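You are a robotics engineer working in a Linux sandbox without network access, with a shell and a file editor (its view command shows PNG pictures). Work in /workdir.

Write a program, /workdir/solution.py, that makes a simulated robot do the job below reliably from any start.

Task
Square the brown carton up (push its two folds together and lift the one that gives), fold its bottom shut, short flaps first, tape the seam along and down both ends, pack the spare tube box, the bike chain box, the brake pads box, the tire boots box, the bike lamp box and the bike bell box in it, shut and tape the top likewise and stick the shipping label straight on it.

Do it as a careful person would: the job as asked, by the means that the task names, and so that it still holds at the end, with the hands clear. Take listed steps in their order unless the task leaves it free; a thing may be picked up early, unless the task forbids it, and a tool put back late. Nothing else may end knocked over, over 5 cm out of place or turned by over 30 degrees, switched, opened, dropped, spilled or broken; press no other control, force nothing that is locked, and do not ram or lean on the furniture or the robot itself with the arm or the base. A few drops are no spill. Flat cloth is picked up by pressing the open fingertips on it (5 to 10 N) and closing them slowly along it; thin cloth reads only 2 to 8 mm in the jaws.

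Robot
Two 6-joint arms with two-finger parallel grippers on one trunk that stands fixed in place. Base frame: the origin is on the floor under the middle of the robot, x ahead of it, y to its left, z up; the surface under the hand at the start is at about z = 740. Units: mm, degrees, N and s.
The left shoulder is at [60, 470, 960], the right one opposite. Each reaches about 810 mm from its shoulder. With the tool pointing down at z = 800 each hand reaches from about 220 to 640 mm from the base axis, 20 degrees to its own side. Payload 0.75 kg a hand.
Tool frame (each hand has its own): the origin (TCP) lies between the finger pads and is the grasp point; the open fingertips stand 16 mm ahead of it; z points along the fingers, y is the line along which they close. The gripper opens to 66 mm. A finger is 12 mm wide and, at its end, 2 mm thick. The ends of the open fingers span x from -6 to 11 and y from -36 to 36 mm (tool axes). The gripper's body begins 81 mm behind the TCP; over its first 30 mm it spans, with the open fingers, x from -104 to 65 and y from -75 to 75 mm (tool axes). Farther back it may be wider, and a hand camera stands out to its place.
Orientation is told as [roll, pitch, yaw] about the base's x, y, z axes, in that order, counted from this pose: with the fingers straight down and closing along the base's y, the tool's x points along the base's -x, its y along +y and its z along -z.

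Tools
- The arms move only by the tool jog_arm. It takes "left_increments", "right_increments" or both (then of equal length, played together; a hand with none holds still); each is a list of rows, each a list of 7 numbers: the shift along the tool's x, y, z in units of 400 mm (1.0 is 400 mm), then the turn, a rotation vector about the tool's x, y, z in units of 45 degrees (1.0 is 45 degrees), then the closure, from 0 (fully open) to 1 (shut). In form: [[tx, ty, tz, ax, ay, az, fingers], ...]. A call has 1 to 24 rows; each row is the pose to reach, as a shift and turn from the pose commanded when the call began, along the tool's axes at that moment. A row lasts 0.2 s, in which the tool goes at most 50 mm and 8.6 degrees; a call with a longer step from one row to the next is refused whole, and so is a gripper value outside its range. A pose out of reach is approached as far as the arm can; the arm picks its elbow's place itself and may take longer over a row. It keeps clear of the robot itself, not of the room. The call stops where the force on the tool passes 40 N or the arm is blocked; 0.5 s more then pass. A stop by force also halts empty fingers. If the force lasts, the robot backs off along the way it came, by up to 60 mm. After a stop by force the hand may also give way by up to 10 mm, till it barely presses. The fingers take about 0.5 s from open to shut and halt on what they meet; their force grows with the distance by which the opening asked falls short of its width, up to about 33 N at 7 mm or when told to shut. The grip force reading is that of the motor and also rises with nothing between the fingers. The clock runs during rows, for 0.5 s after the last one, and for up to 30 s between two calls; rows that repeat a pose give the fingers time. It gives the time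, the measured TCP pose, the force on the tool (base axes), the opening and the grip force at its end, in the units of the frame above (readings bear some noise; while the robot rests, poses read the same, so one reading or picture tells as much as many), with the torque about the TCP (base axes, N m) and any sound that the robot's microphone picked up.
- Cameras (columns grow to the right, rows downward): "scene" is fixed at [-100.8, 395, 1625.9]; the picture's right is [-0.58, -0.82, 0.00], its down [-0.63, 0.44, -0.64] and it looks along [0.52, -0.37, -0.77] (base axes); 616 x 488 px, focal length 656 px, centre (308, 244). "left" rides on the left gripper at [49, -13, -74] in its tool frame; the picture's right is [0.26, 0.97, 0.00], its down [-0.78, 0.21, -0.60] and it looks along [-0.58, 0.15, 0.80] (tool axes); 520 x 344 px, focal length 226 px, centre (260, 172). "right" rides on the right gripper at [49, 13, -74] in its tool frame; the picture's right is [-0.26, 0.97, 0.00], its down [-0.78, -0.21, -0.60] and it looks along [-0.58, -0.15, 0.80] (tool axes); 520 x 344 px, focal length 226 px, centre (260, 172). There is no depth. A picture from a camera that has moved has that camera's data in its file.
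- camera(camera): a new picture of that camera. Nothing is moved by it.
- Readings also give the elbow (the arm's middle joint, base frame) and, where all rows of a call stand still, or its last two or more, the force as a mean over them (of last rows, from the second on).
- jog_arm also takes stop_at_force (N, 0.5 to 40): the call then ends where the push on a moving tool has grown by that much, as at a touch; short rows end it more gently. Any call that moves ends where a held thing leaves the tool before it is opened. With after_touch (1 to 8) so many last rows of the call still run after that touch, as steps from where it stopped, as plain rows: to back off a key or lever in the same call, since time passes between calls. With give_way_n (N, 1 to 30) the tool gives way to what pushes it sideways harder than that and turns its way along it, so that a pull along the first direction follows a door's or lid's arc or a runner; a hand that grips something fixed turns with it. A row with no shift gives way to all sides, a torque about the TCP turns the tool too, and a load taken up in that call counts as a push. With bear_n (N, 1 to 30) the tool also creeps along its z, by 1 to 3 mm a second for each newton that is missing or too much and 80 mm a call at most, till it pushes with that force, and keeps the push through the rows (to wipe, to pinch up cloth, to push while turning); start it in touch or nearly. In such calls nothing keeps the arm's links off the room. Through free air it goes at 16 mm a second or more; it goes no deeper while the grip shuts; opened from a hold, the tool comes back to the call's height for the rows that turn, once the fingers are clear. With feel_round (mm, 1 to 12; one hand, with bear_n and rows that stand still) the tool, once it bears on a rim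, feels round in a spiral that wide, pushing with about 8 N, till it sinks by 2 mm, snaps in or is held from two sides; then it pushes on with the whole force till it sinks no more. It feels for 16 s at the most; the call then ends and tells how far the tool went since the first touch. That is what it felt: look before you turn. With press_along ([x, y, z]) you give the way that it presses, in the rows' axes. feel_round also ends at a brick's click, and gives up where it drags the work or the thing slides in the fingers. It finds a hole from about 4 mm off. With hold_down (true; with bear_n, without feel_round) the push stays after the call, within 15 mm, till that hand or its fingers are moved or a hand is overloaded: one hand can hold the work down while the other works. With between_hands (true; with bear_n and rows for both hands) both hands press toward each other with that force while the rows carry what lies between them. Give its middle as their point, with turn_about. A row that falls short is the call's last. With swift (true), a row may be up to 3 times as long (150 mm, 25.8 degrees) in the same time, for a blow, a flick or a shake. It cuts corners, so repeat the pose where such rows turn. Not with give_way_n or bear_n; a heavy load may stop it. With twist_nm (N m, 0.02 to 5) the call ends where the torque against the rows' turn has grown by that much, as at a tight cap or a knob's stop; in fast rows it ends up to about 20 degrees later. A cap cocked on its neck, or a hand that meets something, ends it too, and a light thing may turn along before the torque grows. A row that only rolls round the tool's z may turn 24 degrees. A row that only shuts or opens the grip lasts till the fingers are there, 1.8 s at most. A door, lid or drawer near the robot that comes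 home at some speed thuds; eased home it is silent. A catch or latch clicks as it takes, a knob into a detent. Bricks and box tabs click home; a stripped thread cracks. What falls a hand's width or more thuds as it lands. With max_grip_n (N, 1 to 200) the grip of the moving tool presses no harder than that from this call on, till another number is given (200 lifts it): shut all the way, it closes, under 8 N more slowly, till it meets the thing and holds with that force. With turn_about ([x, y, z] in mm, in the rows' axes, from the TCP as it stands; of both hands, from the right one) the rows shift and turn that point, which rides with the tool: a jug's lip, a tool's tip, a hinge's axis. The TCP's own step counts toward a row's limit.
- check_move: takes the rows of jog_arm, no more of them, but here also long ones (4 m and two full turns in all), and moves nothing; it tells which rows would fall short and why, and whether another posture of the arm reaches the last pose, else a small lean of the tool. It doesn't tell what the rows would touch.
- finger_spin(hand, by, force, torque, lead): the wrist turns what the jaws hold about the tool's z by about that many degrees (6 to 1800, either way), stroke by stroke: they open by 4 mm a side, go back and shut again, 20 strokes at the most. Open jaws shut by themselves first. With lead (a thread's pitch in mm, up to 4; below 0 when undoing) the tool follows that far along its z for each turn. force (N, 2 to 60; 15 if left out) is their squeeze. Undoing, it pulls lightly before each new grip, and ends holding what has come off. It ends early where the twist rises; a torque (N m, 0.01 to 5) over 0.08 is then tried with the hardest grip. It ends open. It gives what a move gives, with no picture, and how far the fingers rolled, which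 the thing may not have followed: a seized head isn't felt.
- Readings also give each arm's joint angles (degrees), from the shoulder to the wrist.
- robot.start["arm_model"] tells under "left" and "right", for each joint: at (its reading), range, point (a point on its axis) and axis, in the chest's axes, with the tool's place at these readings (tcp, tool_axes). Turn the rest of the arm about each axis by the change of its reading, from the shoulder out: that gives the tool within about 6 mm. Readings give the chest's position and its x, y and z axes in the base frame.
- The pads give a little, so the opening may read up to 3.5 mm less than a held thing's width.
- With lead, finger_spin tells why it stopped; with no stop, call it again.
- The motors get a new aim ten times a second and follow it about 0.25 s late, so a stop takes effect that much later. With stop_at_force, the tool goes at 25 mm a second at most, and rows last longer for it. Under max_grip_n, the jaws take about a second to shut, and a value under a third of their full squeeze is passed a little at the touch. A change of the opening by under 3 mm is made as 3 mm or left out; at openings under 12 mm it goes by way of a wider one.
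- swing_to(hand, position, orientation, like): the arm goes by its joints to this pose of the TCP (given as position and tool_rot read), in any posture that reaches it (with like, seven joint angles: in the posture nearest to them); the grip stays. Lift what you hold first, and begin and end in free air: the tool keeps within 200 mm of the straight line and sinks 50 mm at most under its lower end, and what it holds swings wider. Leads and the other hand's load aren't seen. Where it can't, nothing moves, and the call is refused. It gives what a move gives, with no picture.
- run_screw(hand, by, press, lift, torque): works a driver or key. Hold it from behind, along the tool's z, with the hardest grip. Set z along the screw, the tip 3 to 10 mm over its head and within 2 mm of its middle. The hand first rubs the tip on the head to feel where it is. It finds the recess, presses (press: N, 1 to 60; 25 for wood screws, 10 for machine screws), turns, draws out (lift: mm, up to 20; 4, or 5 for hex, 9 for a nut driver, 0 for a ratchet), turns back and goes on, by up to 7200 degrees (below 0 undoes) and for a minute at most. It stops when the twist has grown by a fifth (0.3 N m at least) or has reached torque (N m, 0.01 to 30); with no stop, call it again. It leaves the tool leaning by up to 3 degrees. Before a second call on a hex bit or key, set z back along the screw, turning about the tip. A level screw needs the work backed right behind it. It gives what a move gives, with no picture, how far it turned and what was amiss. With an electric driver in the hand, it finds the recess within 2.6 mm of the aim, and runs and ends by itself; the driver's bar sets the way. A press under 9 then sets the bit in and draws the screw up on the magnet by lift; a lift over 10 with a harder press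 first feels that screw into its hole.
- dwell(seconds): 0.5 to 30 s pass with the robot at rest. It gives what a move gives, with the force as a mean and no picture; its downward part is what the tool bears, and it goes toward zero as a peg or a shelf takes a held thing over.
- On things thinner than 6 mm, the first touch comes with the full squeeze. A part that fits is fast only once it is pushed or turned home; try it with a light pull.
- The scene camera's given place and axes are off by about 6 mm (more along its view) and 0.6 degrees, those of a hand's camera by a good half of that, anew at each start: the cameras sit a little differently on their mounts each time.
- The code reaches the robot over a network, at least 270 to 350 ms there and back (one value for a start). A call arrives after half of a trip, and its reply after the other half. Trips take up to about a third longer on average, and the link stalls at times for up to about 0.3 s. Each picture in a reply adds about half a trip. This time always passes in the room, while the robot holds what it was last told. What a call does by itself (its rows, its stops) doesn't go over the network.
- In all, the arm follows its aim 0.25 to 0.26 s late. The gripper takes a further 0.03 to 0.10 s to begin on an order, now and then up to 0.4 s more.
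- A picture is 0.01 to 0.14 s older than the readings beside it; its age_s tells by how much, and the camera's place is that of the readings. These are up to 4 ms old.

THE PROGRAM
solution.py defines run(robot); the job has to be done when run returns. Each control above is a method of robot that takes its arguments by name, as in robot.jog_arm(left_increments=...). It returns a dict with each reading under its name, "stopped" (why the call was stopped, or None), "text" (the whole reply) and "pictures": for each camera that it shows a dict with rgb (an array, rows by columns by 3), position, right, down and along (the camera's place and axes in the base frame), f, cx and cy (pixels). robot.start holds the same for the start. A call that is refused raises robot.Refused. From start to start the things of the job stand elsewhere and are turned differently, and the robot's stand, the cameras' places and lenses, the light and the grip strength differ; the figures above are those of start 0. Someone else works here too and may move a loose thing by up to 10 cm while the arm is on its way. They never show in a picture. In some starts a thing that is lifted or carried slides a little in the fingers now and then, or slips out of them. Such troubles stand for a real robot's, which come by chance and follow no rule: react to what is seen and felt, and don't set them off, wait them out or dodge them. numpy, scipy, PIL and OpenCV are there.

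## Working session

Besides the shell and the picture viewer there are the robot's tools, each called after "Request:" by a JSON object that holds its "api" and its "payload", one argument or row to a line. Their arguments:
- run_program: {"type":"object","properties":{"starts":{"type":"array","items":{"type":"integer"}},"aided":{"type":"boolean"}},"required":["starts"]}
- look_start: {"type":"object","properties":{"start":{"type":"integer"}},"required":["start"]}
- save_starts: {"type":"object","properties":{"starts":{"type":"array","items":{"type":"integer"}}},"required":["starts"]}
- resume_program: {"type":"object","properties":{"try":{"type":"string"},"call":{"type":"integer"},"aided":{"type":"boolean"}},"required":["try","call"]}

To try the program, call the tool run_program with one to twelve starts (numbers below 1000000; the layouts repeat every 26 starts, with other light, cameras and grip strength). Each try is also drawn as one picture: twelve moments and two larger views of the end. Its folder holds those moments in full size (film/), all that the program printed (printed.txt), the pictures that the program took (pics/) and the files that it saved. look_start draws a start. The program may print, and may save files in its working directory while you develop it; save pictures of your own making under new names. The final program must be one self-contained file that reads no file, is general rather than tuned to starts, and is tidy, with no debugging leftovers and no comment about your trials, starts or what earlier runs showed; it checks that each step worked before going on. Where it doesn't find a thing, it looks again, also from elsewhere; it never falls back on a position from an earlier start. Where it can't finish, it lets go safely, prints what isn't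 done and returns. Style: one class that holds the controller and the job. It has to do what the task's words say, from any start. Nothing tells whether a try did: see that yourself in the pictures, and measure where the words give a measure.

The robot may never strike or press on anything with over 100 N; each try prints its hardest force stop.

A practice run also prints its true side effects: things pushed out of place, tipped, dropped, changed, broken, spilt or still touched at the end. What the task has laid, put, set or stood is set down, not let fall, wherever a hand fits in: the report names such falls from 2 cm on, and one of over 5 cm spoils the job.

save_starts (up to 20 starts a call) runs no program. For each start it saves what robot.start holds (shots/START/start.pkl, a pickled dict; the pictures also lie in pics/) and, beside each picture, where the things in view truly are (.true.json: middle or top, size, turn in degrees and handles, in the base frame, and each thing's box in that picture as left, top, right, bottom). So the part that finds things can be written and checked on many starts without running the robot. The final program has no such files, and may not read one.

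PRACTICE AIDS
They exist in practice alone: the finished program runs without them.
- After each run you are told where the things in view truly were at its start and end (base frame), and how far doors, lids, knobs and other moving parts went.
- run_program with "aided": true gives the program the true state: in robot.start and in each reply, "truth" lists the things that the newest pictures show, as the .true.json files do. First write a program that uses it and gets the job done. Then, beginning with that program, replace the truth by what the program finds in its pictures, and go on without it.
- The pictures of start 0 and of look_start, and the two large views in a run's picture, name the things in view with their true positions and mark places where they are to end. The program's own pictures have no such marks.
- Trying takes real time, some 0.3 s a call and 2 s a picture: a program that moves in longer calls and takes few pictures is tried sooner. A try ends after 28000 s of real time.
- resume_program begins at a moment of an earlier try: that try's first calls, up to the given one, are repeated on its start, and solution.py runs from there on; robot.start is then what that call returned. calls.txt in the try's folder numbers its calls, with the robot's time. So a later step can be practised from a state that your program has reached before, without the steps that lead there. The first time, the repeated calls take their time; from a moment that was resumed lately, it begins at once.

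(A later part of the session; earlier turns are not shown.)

View /workdir/v/a.png

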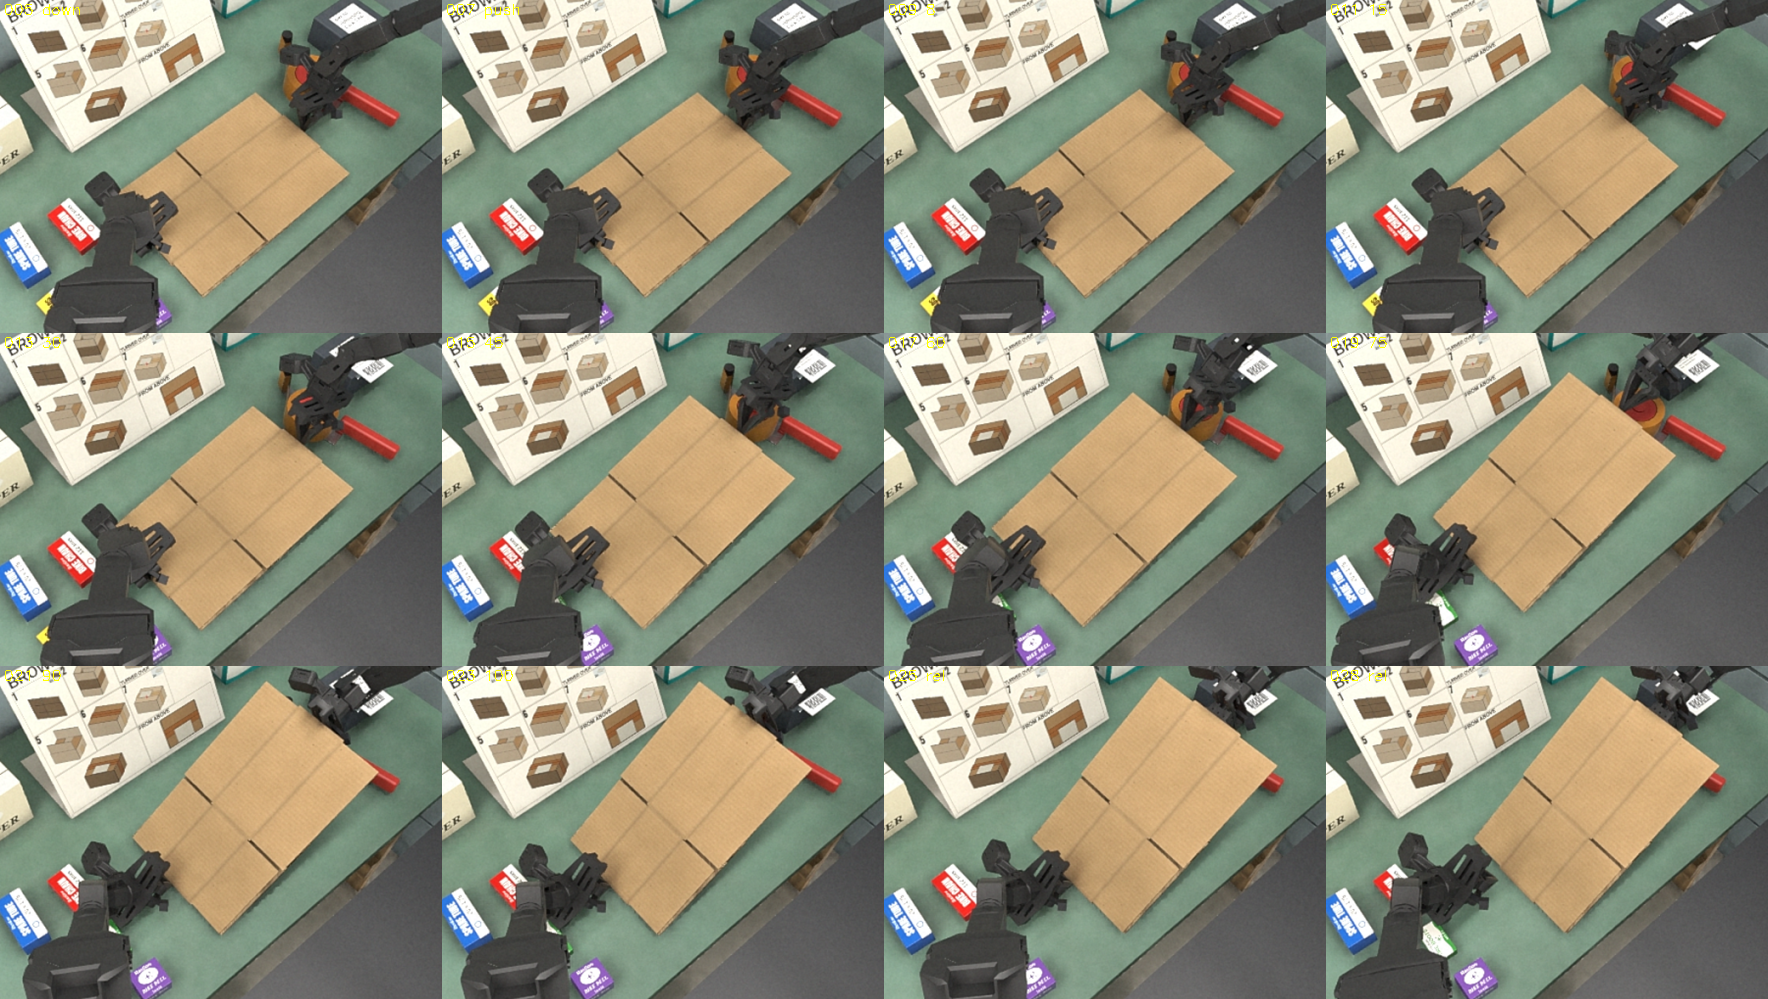

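```bash
cd /workdir && ls && cat kin.py dev.py ctl.py
```

```text
__pycache__
cal.pkl
calfit.py
calfit2.py
ctl.py
dev.py
e_cal.py
e_gun.py
e_sag.py
e_shape.py
e_sq.py
e_tape.py
kin.py
last.sh
mont.py
ortho.py
pics
runs
sagfit.py
shots
solution.py
start0
up.py
v
import numpy as np
from scipy.spatial.transform import Rotation as Rot
np.set_printoptions(precision=1, suppress=True, linewidth=160)
def rx(a): return Rot.from_euler('x',a,degrees=True).as_matrix()
def ry(a): return Rot.from_euler('y',a,degrees=True).as_matrix()
def rz(a): return Rot.from_euler('z',a,degrees=True).as_matrix()
DOWN=np.diag([-1.,1.,-1.])
def pose(p,R=np.eye(3)):
    T=np.eye(4); T[:3,:3]=R; T[:3,3]=p; return T
def unit(v):
    v=np.asarray(v,float); return v/np.linalg.norm(v)
def axes(z,x=None,y=None):
    z=unit(z)
    if x is not None:
        y=unit(np.cross(z,x)); return np.c_[np.cross(y,z),y,z]
    x=unit(np.cross(y,z)); return np.c_[x,np.cross(z,x),z]
def rpy(r): return Rot.from_euler('xyz',r,degrees=True).as_matrix()@DOWN
def fk(side,q,frames=False):
    s=1 if side=='right' else -1
    q=[v for i,v in enumerate(q) if len(q)==6 or i!=2]
    sh=np.array([60,-470*s,960.])
    R1=rz(s*q[0]); R2=R1@ry(q[1]); el=sh+R2@[59.6,0,300]
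    R3=R2@ry(q[2]); wr=el+R3@[0,0,300]
    R4=R3@rz(s*q[3]); R5=R4@ry(q[4]); R6=R5@rz(s*q[5])
    T=pose(wr+R6@[0,0,199.7],R6)
    if frames: return T,(sh,el,wr),(R1,R2,R3,R4,R5,R6)
    return T
LIM=np.array([[-175,175],[-104,70],[2,178],[-175,175],[-105,126],[-175,175.]])
def ik(side,T):
    s=1 if side=='right' else -1
    w=T[:3,3]-199.7*T[:3,2]-[60,-470*s,960]
    a=np.degrees(np.arctan2(w[1],w[0])); r=np.hypot(w[0],w[1]); d=np.hypot(r,w[2]); l=np.hypot(59.6,300)
    if d>l+300-1: return []
    o=np.degrees(np.arctan2(59.6,300))
    up=np.degrees(np.arctan2(r,w[2])-np.arccos((l*l+d*d-9e4)/(2*l*d)))
    bend=180-np.degrees(np.arccos((l*l+9e4-d*d)/(2*l*300)))
    q2=up-o; q3=bend+o
    M=(rz(a)@ry(q2+q3)).T@T[:3,:3]
    b=np.degrees(np.arccos(np.clip(M[2,2],-1,1))); p=np.degrees(np.arctan2(M[1,2],M[0,2])); t=np.degrees(np.arctan2(M[2,1],-M[2,0]))
    wrap=lambda x:(x+180)%360-180
    return [np.array([s*a,q2,q3,s*p,b,s*t]),np.array([s*a,q2,q3,wrap(s*p+180),-b,wrap(s*t+180)])]
def margin(q): return np.min(np.minimum(q-LIM[:,0],LIM[:,1]-q))
if __name__=='__main__':
    import pickle
    for i in range(4):
        d=pickle.load(open(f'shots/{i}/start.pkl','rb'))
        for s in ('left','right'):
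            T=fk(s,d[s+'_joint angles']); print(T[:3,3]-d[s+'_position'], np.degrees(Rot.from_matrix(T[:3,:3].T@rpy(d[s+'_tool_rot'])).as_rotvec()), ik(s,T)[0])
import json, pickle, time, os, numpy as np
from kin import *
SIDES=('left','right')
def rotvec(R): return np.degrees(Rot.from_matrix(R).as_rotvec())
def blend(A,B,u):
    return pose(A[:3,3]+u*(B[:3,3]-A[:3,3]),A[:3,:3]@Rot.from_rotvec(u*rotvec(A[:3,:3].T@B[:3,:3]),degrees=True).as_matrix())
class Dev:
    def __init__(s,robot,state=None):
        s.robot=robot; s.r=robot.start; s.n=0; s.truth={}; s.logf=open('log.txt','a'); s.shots=[]
        s.note(robot.start)
        if 'left_position' not in s.r: s.call('dwell',seconds=0.5)
        s.cmd={h:s.at(h) for h in SIDES}; s.grip={h:0. for h in SIDES}
        if state:
            st=pickle.load(open(state,'rb')); s.cmd=st['cmd']; s.grip=st['grip']
    def save(s,name):
        pickle.dump(dict(cmd=s.cmd,grip=s.grip),open(name+'.pkl','wb')); s.log('saved',name,'after call',s.n)
    def log(s,*a): print(*a,file=s.logf,flush=True)
    def note(s,r):
        if 'left_position' in r: s.r=r
        for t in r.get('truth',[]): s.truth[t['name']]=t
    def call(s,name,**k):
        r=getattr(s.robot,name)(**k); s.n+=1; s.note(r); return r
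    def at(s,h): return pose(s.r[h+'_position'],rpy(s.r[h+'_tool_rot']))
    def force(s,h): return np.array(s.r[h+'_wrist_force'])
    def shot(s,cam,tag=''):
        r=s.call('camera',camera=cam); p=r['pictures'][cam]
        pickle.dump(dict(pic=p,r={k:v for k,v in s.r.items() if k not in('pictures','truth')},truth=r.get('truth'),cam=cam,tag=tag,cmd=s.cmd),open('shot_%03d_%s.pkl'%(s.n,cam),'wb'))
        s.log('  shot',s.n,cam,tag); return p
    def angles(s):
        return ' '.join('%s=%d'%(''.join(w[0] if w!='back' else 'k' for w in n.split()[2:]),t['now']) for n,t in sorted(s.truth.items()) if 'now' in t)
    def thing(s,n):
        t=s.truth.get(n); return None if not t else (t['centre'],t.get('yaw'),t.get('tilt'),t.get('foot_top_z'),t.get('handles'))
    def status(s,h):
        A=s.at(h);C=s.cmd[h]
        return '%s p%s e%s r%s F%s T%s gap %.1f gf %.0f q%s'%(h[0],A[:3,3].round(),A[:3,3]-C[:3,3],rotvec(A[:3,:3]@C[:3,:3].T),s.force(h),np.round(np.array(s.r[h+'_ft_torque'])*10,1),s.r[h+'_finger_gap'],s.r[h+'_gripper_force'],np.delete(np.round(s.r[h+'_joint angles']).astype(int),2))
    def go(s,left=None,right=None,v=35,w=7,gl=None,gr=None,hold=0,tag='',**opt):
        way={h:(list(t) if isinstance(t,list) else [t]) for h,t in (('left',left),('right',right)) if t is not None}
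        for h,g in (('left',gl),('right',gr)):
            if g is not None:
                s.grip[h]=g; way.setdefault(h,[s.cmd[h]])
        m=max(len(x) for x in way.values())
        for h in way: way[h]=[s.cmd[h]]+way[h]+[way[h][-1]]*(m-len(way[h]))
        rows={h:[] for h in way}
        for i in range(m):
            n=max(max(np.linalg.norm(x[i+1][:3,3]-x[i][:3,3])/v,np.linalg.norm(rotvec(x[i][:3,:3].T@x[i+1][:3,:3]))/w) for x in way.values())
            n=max(1,int(np.ceil(n-1e-6)))
            for h,x in way.items(): rows[h]+=[blend(x[i],x[i+1],(k+1)/n) for k in range(n)]
        for h in rows: rows[h]+=[rows[h][-1]]*hold
        N=len(next(iter(rows.values())))
        for a in range(0,N,24):
            k={}
            for h in rows:
                I=np.linalg.inv(s.cmd[h]); out=[]
                for T in rows[h][a:a+24]:
                    D=I@T; out.append([*map(float,D[:3,3]/400),*map(float,rotvec(D[:3,:3])/45),float(s.grip[h])])
                k[h+'_increments']=out
            r=s.call('jog_arm',**k,**opt)
            for h in rows: s.cmd[h]=rows[h][a:a+24][-1]
            s.log('#%d t%.1f %s'%(s.n,r['t'],tag),'STOP '+str(r['stopped']) if r['stopped'] else '',s.extra(r))
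            for h in rows: s.log('    ',s.status(h))
            if r['stopped'] or opt.get('bear_n') or opt.get('give_way_n'):
                for h in rows: s.cmd[h]=s.at(h)
            if r['stopped']: break
        return r
    def extra(s,r):
        return {k:v for k,v in r.items() if k not in('stopped','text','t','truth','pictures') and not k.startswith(('left_','right_','chest')) and 'joints allow' not in k} or ''
    def swing(s,h,T,like=None):
        k=dict(hand=h,position=[float(x) for x in T[:3,3]],orientation=[float(x) for x in Rot.from_matrix(T[:3,:3]@DOWN).as_euler('xyz',degrees=True)])
        if like is not None: k['like']=[float(x) for x in np.insert(like,2,0)]
        r=s.call('swing_to',**k); s.cmd[h]=T
        s.log('#%d t%.1f swing'%(s.n,r['t']),r['stopped'] or '',s.extra(r)); s.log('    ',s.status(h)); return r
def shift(T,d): 
    T=T.copy(); T[:3,3]+=d; return T
def turn(T,R,c=None):
    c=T[:3,3] if c is None else np.asarray(c,float)
    return pose(c+R@(T[:3,3]-c),R@T[:3,:3])
CAM={'left':pose([49,-13,-74],np.array([[0.26,0.97,0],[-0.78,0.21,-0.6],[-0.58,0.15,0.8]]).T),'right':pose([49,13,-74],np.array([[-0.26,0.97,0],[-0.78,-0.21,-0.6],[-0.58,-0.15,0.8]]).T)}
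from dev import *
OFFS={21:{'left':[-1.15,-0.16,-0.11,2.59,1.3,3.33],'right':[-1.53,-0.29,0.52,3.99,-0.42,-3.84]},
      22:{'left':[-0.62,0.06,-0.26,-1.25,2.87,-0.75],'right':[-0.26,-0.12,-0.01,-0.72,1.18,2.84]},
      23:{'left':[-0.28,-0.19,0.19,-0.29,0.67,-1.9],'right':[-0.75,0.1,0.14,3.22,-0.68,5.45]}}
GIVE=np.array([0,.14,.12,.9,.55,3]); PLAY=np.array([.15,.72,.4,.25,.27,.25])
UP=np.array([0,0,1.])
def grav(h,q,load=None):
    s=1 if h=='right' else -1
    T,(sh,el,wr),(R1,R2,R3,R4,R5,R6)=fk(h,q,True)
    M=[(0.8,sh+.7*(el-sh),1),(.32,el+.35*(wr-el),2),(.41,el+.85*(wr-el),3),(.12,wr,4),(.7,wr+R6@[-8,0,85],5)]
    if load is not None: M.append((load[0],T[:3,3]+R6@load[1],5))
    ax=[s*UP,R1[:,1],R1[:,1],s*R3[:,2],R4[:,1],s*R5[:,2]]; pt=[sh,sh,el,wr,wr,wr]
    return np.array([sum(m*9.81e-3*(np.cross(c-pt[j],-UP)@ax[j]) for m,c,k in M if k>=j) for j in range(6)])
class Ctl(Dev):
    def __init__(s,robot,st=21,state=None):
        s.off={h:np.array(OFFS[st][h]) for h in SIDES}
        super().__init__(robot)
        s.load={h:None for h in SIDES}; s.q={h:s.qr(h)+s.off[h] for h in SIDES}; s.dirn={h:np.zeros(6) for h in SIDES}; s.mem={}
        if state: s.__dict__.update(pickle.load(open(state,'rb')))
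    def save(s,name):
        pickle.dump({k:getattr(s,k) for k in('cmd','grip','load','q','dirn','mem')},open(name+'.pkl','wb')); s.log('saved',name,'after call',s.n)
    def qr(s,h): return np.delete(s.r[h+'_joint angles'],2)
    def true(s,h): return fk(h,s.qr(h)+s.off[h])
    def aim(s,h): return fk(h,s.q[h])
    def solve(s,h,T,q0):
        c=ik(h,T)
        if not c: raise ValueError('reach %s %s'%(h,T[:3,3]))
        c=[q0+(q-q0+180)%360-180 for q in c]; q=min(c,key=lambda q:np.abs(q-q0).sum())
        if margin(q-s.off[h])<1: raise ValueError('limit %s %s %s'%(h,T[:3,3],q))
        return q
    def order(s,h,q,d): return fk(h,q-s.off[h]-GIVE*grav(h,q,s.load[h])+PLAY*d)
    def status(s,h):
        A=s.true(h);C=s.aim(h)
        return '%s p%s e%s r%s F%s T%s g%.1f/%.0f q%s'%(h[0],A[:3,3].round().astype(int),A[:3,3]-C[:3,3],rotvec(A[:3,:3]@C[:3,:3].T),s.force(h).round().astype(int),np.round(np.array(s.r[h+'_ft_torque'])*10).astype(int),s.r[h+'_finger_gap'],s.r[h+'_gripper_force'],s.qr(h).round().astype(int))
    def extra(s,r):
        e=super().extra(r) or {}; e.pop('stops so far',None); return e or ''
    def swing(s,h,T,flip=0):
        q=ik(h,T)[flip]; d=np.clip((q-s.q[h])/.5,-1,1); C=s.order(h,q,d); s.q[h]=q; s.dirn[h]=d
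        return super().swing(h,C,q-s.off[h])
    def go(s,left=None,right=None,v=30,w=6,gl=None,gr=None,hold=0,tag='',**opt):
        way={h:(list(t) if isinstance(t,list) else [t]) for h,t in (('left',left),('right',right)) if t is not None}
        for h,g in (('left',gl),('right',gr)):
            if g is not None:
                s.grip[h]=g; way.setdefault(h,[s.aim(h)])
        m=max(len(x) for x in way.values())
        for h in way: way[h]=[s.aim(h)]+way[h]+[way[h][-1]]*(m-len(way[h]))
        rows={h:[] for h in way}
        for i in range(m):
            n=max(max(np.linalg.norm(x[i+1][:3,3]-x[i][:3,3])/v,np.linalg.norm(rotvec(x[i][:3,:3].T@x[i+1][:3,:3]))/w) for x in way.values())
            n=max(1,int(np.ceil(n-1e-6)))
            for h,x in way.items(): rows[h]+=[blend(x[i],x[i+1],(k+1)/n) for k in range(n)]
        for h in rows:
            q,d=s.q[h],s.dirn[h]; out=[]
            for T in rows[h]+[rows[h][-1]]*hold:
                n=s.solve(h,T,q); d=np.clip(d+(n-q)/.25,-1,1); q=n; out.append((s.order(h,q,d),q,d))
            rows[h]=out
        N=len(next(iter(rows.values())))
        for a in range(0,N,24):
            k={}
            for h in rows:
                I=np.linalg.inv(s.cmd[h]); out=[]
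                for T,_,_ in rows[h][a:a+24]:
                    D=I@T; out.append([*map(float,D[:3,3]/400),*map(float,rotvec(D[:3,:3])/45),float(s.grip[h])])
                k[h+'_increments']=out
            r=s.call('jog_arm',**k,**opt)
            for h in rows: s.cmd[h],s.q[h],s.dirn[h]=rows[h][a:a+24][-1]
            s.log('#%d %s'%(s.n,tag),'STOP '+str(r['stopped'])[:90] if r['stopped'] else '',s.extra(r),' | '.join(' '.join(s.status(h).split()) for h in rows))
            if r['stopped']:
                for h in rows: s.cmd[h]=s.at(h); s.q[h]=s.qr(h)+s.off[h]
                break
        return r
    def see(s,tag='',cam='scene',what=('brown carton',)):
        s.truth={}; s.shot(cam,tag); s.log('     ',s.angles() if 'brown carton' in what else '',*[s.thing(n) for n in what])
inv=np.linalg.inv
def arc(T,axis,ang,c,n=None):
    n=n or max(1,int(np.ceil(abs(ang)/6)))
    return [turn(T,Rot.from_rotvec(unit(axis)*ang*(k+1)/n,degrees=True).as_matrix(),c) for k in range(n)]
ROLLER=np.array([141.5,-50.5,0])
def gun_grasp(alpha,x=-55,dz=0):
    a=np.radians(alpha); return pose([x,-16.5,dz],axes([np.sin(a),0,-np.cos(a)],x=[-1,0,0]))
def gun_at(p,t,n):
    "gun frame with roller centre p, travel t; n: angle in the gun frame of the downward direction"
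    t=unit(t); z=np.cross(t,-UP); a=np.radians(n)
    x=-UP*np.cos(a)+t*np.sin(a); R=np.c_[x,np.cross(z,x),z]
    return pose(np.array(p)-R@ROLLER,R)
def _ortho(T):
    u,_,vt=np.linalg.svd(T[:3,:3]); return pose(T[:3,3],u@vt)
CAM={h:_ortho(T) for h,T in CAM.items()}
def look(h,eye,tgt,up=UP,pitch=0):
    a=unit(np.array(tgt,float)-eye); Rc=axes(a,y=up)@rx(pitch)
    return pose(eye,Rc)@inv(CAM[h])
TIP=np.array([4,0,16.])
def tip_at(p,R,tip=TIP): return pose(np.array(p,float)-R@tip,R)
def chisel(toward,tilt,flip=1):
    "fingers tilt degrees off vertical toward the horizontal direction, closing in that plane"
    toward=unit(toward); a=np.radians(tilt); z=toward*np.sin(a)-UP*np.cos(a)
    return axes(z,x=flip*np.cross(UP,toward))
def fork(toward,tilt,flip=1):
    "likewise, closing level; flip=1: real camera on the underside"
    toward=unit(toward); a=np.radians(tilt); z=toward*np.sin(a)-UP*np.cos(a)
    return axes(z,x=flip*(-toward*np.cos(a)-UP*np.sin(a)))
```

```bash
cd /workdir && cat e_sq.py last.sh mont.py && ls runs
```

```text
from ctl import *
def run(robot):
    d=Ctl(robot); u=np.array([0,1,0.]); c=np.array([405,35,740.])
    def L(th,s,dz=0,off=0):
        tilt=np.interp(th,[0,25,90],[10,10,48])
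        return tip_at(c+u*(117+off-s)+UP*(np.interp(th,[0,50,90],[0,0,12])+dz),chisel(-u,tilt,-1))
    def R(th,s,press,dz=0):
        a=np.radians(th); r=np.interp(th,[2,52],[157,140]); k=np.interp(th,[2,52],[8,2])
        p=c+u*(-115-s+press)+UP*(2+dz)+r*(-u*np.cos(a)+UP*np.sin(a))+k*(-u*np.sin(a)-UP*np.cos(a))
        return tip_at(p,chisel(u,np.interp(th,[2,30,90],[15,20,60]),1))
    d.swing('left',L(0,0,120,10)); d.swing('right',R(2,0,-12,120))
    d.go(left=L(0,0,20,8),right=R(2,0,-10,20),gl=1,gr=1); d.go(left=L(0,0,-1,8),right=R(2,0,-10,-1),v=6); d.see('down')
    d.go(left=L(0,0,-1,-2),right=R(2,0,4,-1),v=4); d.see('push')
    for th,s in ((8,0),(15,0),(30,0),(45,10),(60,35),(75,60),(90,80),(100,80)):
        d.go(left=L(th,s,-1,-2),right=R(th,s,4),v=8,w=3); d.see(str(th))
    d.save('sq')
    d.go(right=shift(R(100,80,4),[0,-70,30]),v=10); d.see('rel')
    d.go(left=shift(L(100,80),[0,40,60]),v=10); d.call('dwell',seconds=5); d.see('rel')
#!/bin/bash
# usage: last.sh [cols scale] : log + montage of the pictures of the newest run
R=$(ls -d runs/*_* | sort | tail -1); echo $R; cat $R/log.txt | grep -v '^  shot' | cut -c1-${W:-260}; tail -n 4 $R/printed.txt
python3 - "$R" "${1:-4}" "${2:-0.85}" "${3:-}" <<'P'
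import sys,glob,pickle,cv2,numpy as np
R,cols,sc=sys.argv[1],int(sys.argv[2]),float(sys.argv[3]); ims=[]
for f in sorted(glob.glob(R+'/shot_*.pkl')):
    S=pickle.load(open(f,'rb')); im=S['pic']['rgb'][:,:,::-1].copy()
    if S['cam']!='scene': im=im[::-1,::-1].copy()
    elif sys.argv[4]:
        x0,y0,x1,y1=map(int,sys.argv[4].split(',')); im=im[y0:y1,x0:x1]; im=cv2.resize(im,(520,int(520*im.shape[0]/im.shape[1])),interpolation=cv2.INTER_CUBIC)
    else: im=cv2.resize(im,(520,412),interpolation=cv2.INTER_AREA)
    im=cv2.resize(im,None,fx=sc,fy=sc,interpolation=cv2.INTER_CUBIC if sc>1 else cv2.INTER_AREA)
    cv2.putText(im,f.split('_')[-2]+' '+S['tag'],(3,14),0,0.5,(0,255,255),1); ims.append(im)
if ims:
    H=max(i.shape[0] for i in ims);W=max(i.shape[1] for i in ims)
    ims=[cv2.copyMakeBorder(i,0,H-i.shape[0],0,W-i.shape[1],0) for i in ims]
    while len(ims)%cols: ims.append(np.zeros_like(ims[0]))
    cv2.imwrite('v/a.png',np.vstack([np.hstack(ims[i:i+cols]) for i in range(0,len(ims),cols)]))
P
import sys,cv2,glob,numpy as np
out=sys.argv[1]; cols=int(sys.argv[2]); sc=float(sys.argv[3]); fs=sys.argv[4:]
ims=[]
for f in fs:
    im=cv2.imread(f)
    if 'left' in f or 'right' in f: im=im[::-1,::-1].copy()
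    im=cv2.resize(im,None,fx=sc,fy=sc,interpolation=cv2.INTER_CUBIC if sc>1 else cv2.INTER_AREA)
    cv2.putText(im,f.split('/')[-1][:-4],(3,14),0,0.5,(0,255,255),1); ims.append(im)
H=max(i.shape[0] for i in ims);W=max(i.shape[1] for i in ims)
ims=[cv2.copyMakeBorder(i,0,H-i.shape[0],0,W-i.shape[1],0) for i in ims]
while len(ims)%cols: ims.append(np.zeros_like(ims[0]))
cv2.imwrite(out,np.vstack([np.hstack(ims[i:i+cols]) for i in range(0,len(ims),cols)]))
003_start3
004_start21
005_start21
006_start21
006_start22
006_start23
007_start21
008_start21
009_start21
010_start21
011_start21
012_start21
```

```bash
cd /workdir && ./last.sh 4 0.85; cat shots/21/pics/*scene*.true.json | head -c 6000
```

```text
runs/012_start21
#1 t1.6 swing  
     l p[409 164 876] e[-0.3 -0.5  0.5] r[0.2 0.2 0.1] F[ 2 -2  3] T[2 2 0] g66.1/0 q[39 24 94  7 56 30]
#2 t3.6 swing  
     r p[ 410 -254  875] e[ 1.2 -0.2 -0. ] r[-0.1 -0.2  0.2] F[10  6 -2] T[-1  1  0] g66.1/0 q[ 27  16 108  13  52  19]
#3    l p[407 163 776] e[-2. 0.6 0.4] r[ 0.1 0.2 -0.1] F[1 0 3] T[ 2 2 -1] g0.0/25 q[39 35 98 9 41 26] | r p[ 411 -251 774] e[ 1.6 0.2 -0.5] r[-0. -0.3 -0.1] F[2 1 4] T[-1 2 1] g0.0/26 q[ 27 28 111 19 36 11]
#4    l p[407 164 756] e[-1.9 0.8 1.3] r[0.2 0.2 0. ] F[-3 3 8] T[2 2 0] g0.0/25 q[39 37 98 10 39 26] | r p[ 410 -252 755] e[ 0.7 -0.9 1.1] r[-0.2 -0.4 -0.2] F[1 0 7] T[-1 3 1] g0.0/26 q[ 27 31 112 21 33 9]
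      ktf=0 kw=178 ftf=0 lbf=0 ltf=0 lw=2 ([405.0, 35.0, 742.0], -90.0, 0, [740.0, 743.0], None)
#6    l p[411 158 756] e[2. 5.3 1.3] r[0.3 0.3 0.6] F[-9 11 12] T[ 1 -1 0] g0.0/24 q[40 38 96 9 40 27] | r p[ 413 -247 755] e[ 4.4 -9.7 1.3] r[-0.4 0.1 -1.1] F[-8 -8 8] T[0 0 0] g0.0/26 q[ 28 32 110 20 34 12]
      ktf=0 kw=178 ftf=0 lbf=0 ltf=0 lw=2 ([405.0, 35.0, 742.0], -90.0, 0, [740.0, 743.0], None)
#8    l p[412 158 757] e[2.6 4.8 1.8] r[0.3 0.2 0.5] F[-8 10 10] T[-2 -1 0] g0.0/25 q[40 38 96 9 40 27] | r p[ 413 -243 769] e[ 3.5 -8. -3. ] r[-0.5 0.2 -0.4] F[ 4 -3 -6] T[ 0 -4 1] g0.0/26 q[ 28 30 110 21 36 11]
      ktf=0 kw=178 ftf=0 lbf=0 ltf=0 lw=2 ([405.0, 37.0, 746.0], -90.0, 2, [740.0, 752.0], None)
#10    l p[412 158 756] e[2.7 5. 1.7] r[0.3 0.1 0.2] F[-9 9 8] T[-1 -1 0] g0.0/24 q[40 38 96 9 40 27] | r p[ 413 -241 787] e[ 4.5 -11.4 -3.7] r[-0.8 0.1 -0.7] F[-1 -7 -7] T[ 0 -3 1] g0.0/26 q[ 28 28 110 21 38 12]
      ktf=0 kw=178 ftf=0 lbf=0 ltf=0 lw=2 ([406.0, 38.0, 751.0], -90.0, 5, [740.0, 762.0], None)
#12    l p[412 161 756] e[3.3 7.5 1.2] r[0.6 0.2 0.3] F[5 1 2] T[ 2 3 -2] g0.0/24 q[38 38 98 13 38 22] | r p[ 419 -234 823] e[ 10.2 -22.6 -4.2] r[-1.1 0.1 -1.5] F[ -1 -12 -4] T[-1 -4 1] g0.0/26 q[ 27 24 108 22 43 13]
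      ktf=0 kw=178 ftf=0 lbf=0 ltf=0 lw=2 ([408.0, 41.0, 762.0], -89.0, 10, [740.0, 784.0], None)
#14    l p[413 163 755] e[ 3.6 16.8 1.5] r[1. 0.8 0.7] F[-6 13 14] T[ 3 2 -2] g0.0/24 q[ 35 37 102 29 33 6] | r p[ 428 -228 854] e[ 19.3 -31.5 -1. ] r[-1.3 -1.2 -2.9] F[ 9 -11 0] T[-2 -3 1] g0.0/26 q[ 24 20 110 35 43 1]
      ktf=0 kw=178 ftf=0 lbf=0 ltf=0 lw=2 ([411.0, 44.0, 771.0], -88.0, 15, [740.0, 803.0], None)
#16  STOP stopped in row 4 (left hand): the force on the tool passed its limit at 47 N (the readings {'stopped in row 4 (left hand)': 'the force on the tool passed its limit at 47 N (the readings are from after the stop); the commanded pose is now the measured
      ktf=0 kw=178 ftf=0 lbf=0 ltf=0 lw=2 ([415.0, 42.0, 774.0], -89.0, 16, [740.0, 807.0], None)
#18  STOP stopped in row 8 (right hand): the arm was blocked (hand on something outside); the comman {'stopped in row 8 (right hand)': 'the arm was blocked (hand on something outside); the commanded pose is now the measured one'} l p[441 151 755] e[31.8 50.8 -
      ktf=0 kw=177 fbf=0 ftf=0 lbf=0 ltf=0 lw=2 ([437.0, 30.0, 784.0], -89.0, 22, [740.0, 829.0], None)
#20    l p[429 103 759] e[19.7 20.7 -2.2] r[ 1.2 -1.5 2. ] F[-1 14 -2] T[ 3 -1 -2] g0.0/0 q[ 33 43 102 82 36 -43] | r p[ 425 -188 900] e[ 16.1 -15.7 9.8] r[ 0.5 -1.6 -2. ] F[ 0 -12 9] T[ 1 -1 1] g0.0/26 q[ 18 22 114 78 56 -37]
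      kbf=0 ktf=0 kw=178 ftf=0 lbf=0 ltf=0 lw=2 ([420.0, -9.0, 809.0], -91.0, 33, [746.0, 872.0], None)
#22    l p[433 109 756] e[24.4 27.5 -5.4] r[ 1.3 -1.2 2.7] F[-2 17 -3] T[ 4 2 -2] g0.0/0 q[ 32 43 102 82 36 -43] | r p[ 439 -179 901] e[ 30.5 -31.3 12.9] r[ 0.8 -1.8 -4.6] F[ -7 -21 11] T[5 2 6] g0.0/26 q[ 20 23 112 80 54 -36]
      kbf=0 ktf=0 kw=178 ftf=0 lbf=0 ltf=0 lw=2 ([426.0, -1.0, 807.0], -90.0, 33, [741.0, 873.0], None)
saved sq after call 23
#24    r p[ 411 -217 924] e[2.4 0.9 6.1] r[ 0.5 -0.9 0.4] F[ 8 3 -5] T[ 0 -1 -2] g0.0/26 q[ 14 17 116 71 62 -34]
      kbf=0 ktf=0 kw=178 ftf=0 lbf=0 ltf=0 lw=2 ([403.0, -32.0, 809.0], -90.0, 36, [740.0, 878.0], None)
#26    l p[411 121 830] e[ 2.1 -3.2 6.8] r[-0.9 -1. -0.3] F[ 7 -5 -6] T[ 1 -2 3] g0.0/0 q[ 31 31 108 75 40 -36]
      kbf=0 ktf=0 kw=178 ftf=0 lbf=0 ltf=0 lw=2 ([403.0, -32.0, 809.0], -90.0, 36, [740.0, 878.0], None)
{"time_s": 0.0, "things": [{"name": "brown carton", "centre": [405.0, 35.0, 742.0], "size": [230.0, 101.0, 4.0], "yaw": -90.0, "tilt": 0, "foot_top_z": [740.0, 743.0], "box": [269, 276, 372, 332]}, {"name": "spare tube box", "centre": [535.0, 345.0, 760.0], "size": [105.0, 50.0, 40.0], "yaw": -4.0, "tilt": 0, "foot_top_z": [740.0, 780.0]}, {"name": "brown carton inside", "top": [360.0, 35.0, 823.0], "size": [218.0, 148.0], "yaw": -90.0}, {"name": "bike chain box", "centre": [525.0, 240.0, 752.0], "size": [100.0, 52.0, 24.0], "yaw": 3.0, "tilt": 0, "foot_top_z": [740.0, 764.0], "box": [184, 262, 236, 321]}, {"name": "brake pads box", "centre": [410.0, 350.0, 751.0], "size": [75.0, 45.0, 22.0], "yaw": 5.0, "tilt": 0, "foot_top_z": [740.0, 762.0], "box": [194, 358, 218, 401]}, {"name": "tire boots box", "centre": [405.0, 245.0, 751.0], "size": [70.0, 40.0, 22.0], "yaw": -6.0, "tilt": 0, "foot_top_z":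 [740.0, 762.0], "box": [224, 318, 265, 365]}, {"name": "bike lamp box", "centre": [305.0, 345.0, 757.0], "size": [60.0, 45.0, 35.0], "yaw": -86.0, "tilt": 0, "foot_top_z": [740.0, 775.0], "box": [211, 399, 256, 441]}, {"name": "bike bell box", "centre": [305.0, 240.0, 759.0], "size": [55.0, 52.0, 38.0], "yaw": -95.0, "tilt": 0, "foot_top_z": [740.0, 778.0], "box": [260, 357, 305, 407]}, {"name": "shipping label", "centre": [490.0, -500.0, 815.0], "size": [76.0, 114.0, 0.0], "yaw": -90.0, "tilt": 0, "foot_top_z": [814.0, 816.0], "box": [475, 82, 526, 110]}, {"name": "brown carton back bottom flap", "centre": [314.0, -125.0, 751.0], "handles": [[281.0, -162.0, 751.0]], "moves": "turns", "axis": [0.0, -1.0, 0.0], "pivot": [354.0, -125.0, 751.0], "now": 0.0, "shut_open": [90.0, 0.0], "box": [373, 210, 486, 307]}, {"name": "brown carton back wall", "centre": [405.0, -125.0, 751.0], "moves": "turns", "axis": [-1.0, 0.0, 0.0], "pivot": [405.0, -240.0, 749.0], "now": 178.0, "shut_open": [90.0, 0.0], "box": [334, 184, 456, 277]}, {"name": "brown carton front bottom flap", "centre": [314.0, 35.0, 742.0], "handles": [[281.0, 72.0, 742.0]], "moves": "turns", "axis": [0.0, 1.0, 0.0], "pivot": [354.0, 35.0, 742.0], "now": 0.0, "shut_open": [90.0, 0.0], "box": [308, 277, 427, 364]}, {"name": "brown carton left bottom flap", "centre": [318.0, 70.0, 748.0], "handles": [[285.0, 44.0, 749.0]], "moves": "turns", "axis": [0.0, -1.0, 0.03], "pivot": [358.0, 70.0, 748.0], "now": 0.0, "shut_open": [90.0, 0.0], "box": [305, 276, 400, 362]}, {"name": "brown carton back top flap", "centre": [496.0, -125.0, 751.0], "handles": [[529.0, -125.0, 751.0]], "moves": "turns", "axis": [0.0, 1.0, 0.0], "pivot": [456.0, -125.0, 751.0], "now": 0.0, "shut_open": [90.0, 0.0], "box": [309, 155, 410, 239]}, {"name":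 "brown carton left wall", "centre": [405.0, 70.0, 748.0], "moves": "turns", "axis": [-1.0, 0.0, 0.0], "pivot": [405.0, -10.0, 749.0], "now": 2.0, "shut_open": [90.0, 0.0], "box": [271, 241, 370, 329]}, {"name": "brown carton front top flap", "centre": [496.0, 35.0, 742.0], "handles": [[529.0, 35.0, 742.0]], "moves": "turns", "axis": [0.0, -1.0, 0.0], "pivot": [456.0, 35.0, 742.0], "now": 0.0, "shut_open": [90.0, 0.0], "box": [244, 214, 335, 290]}]}
```

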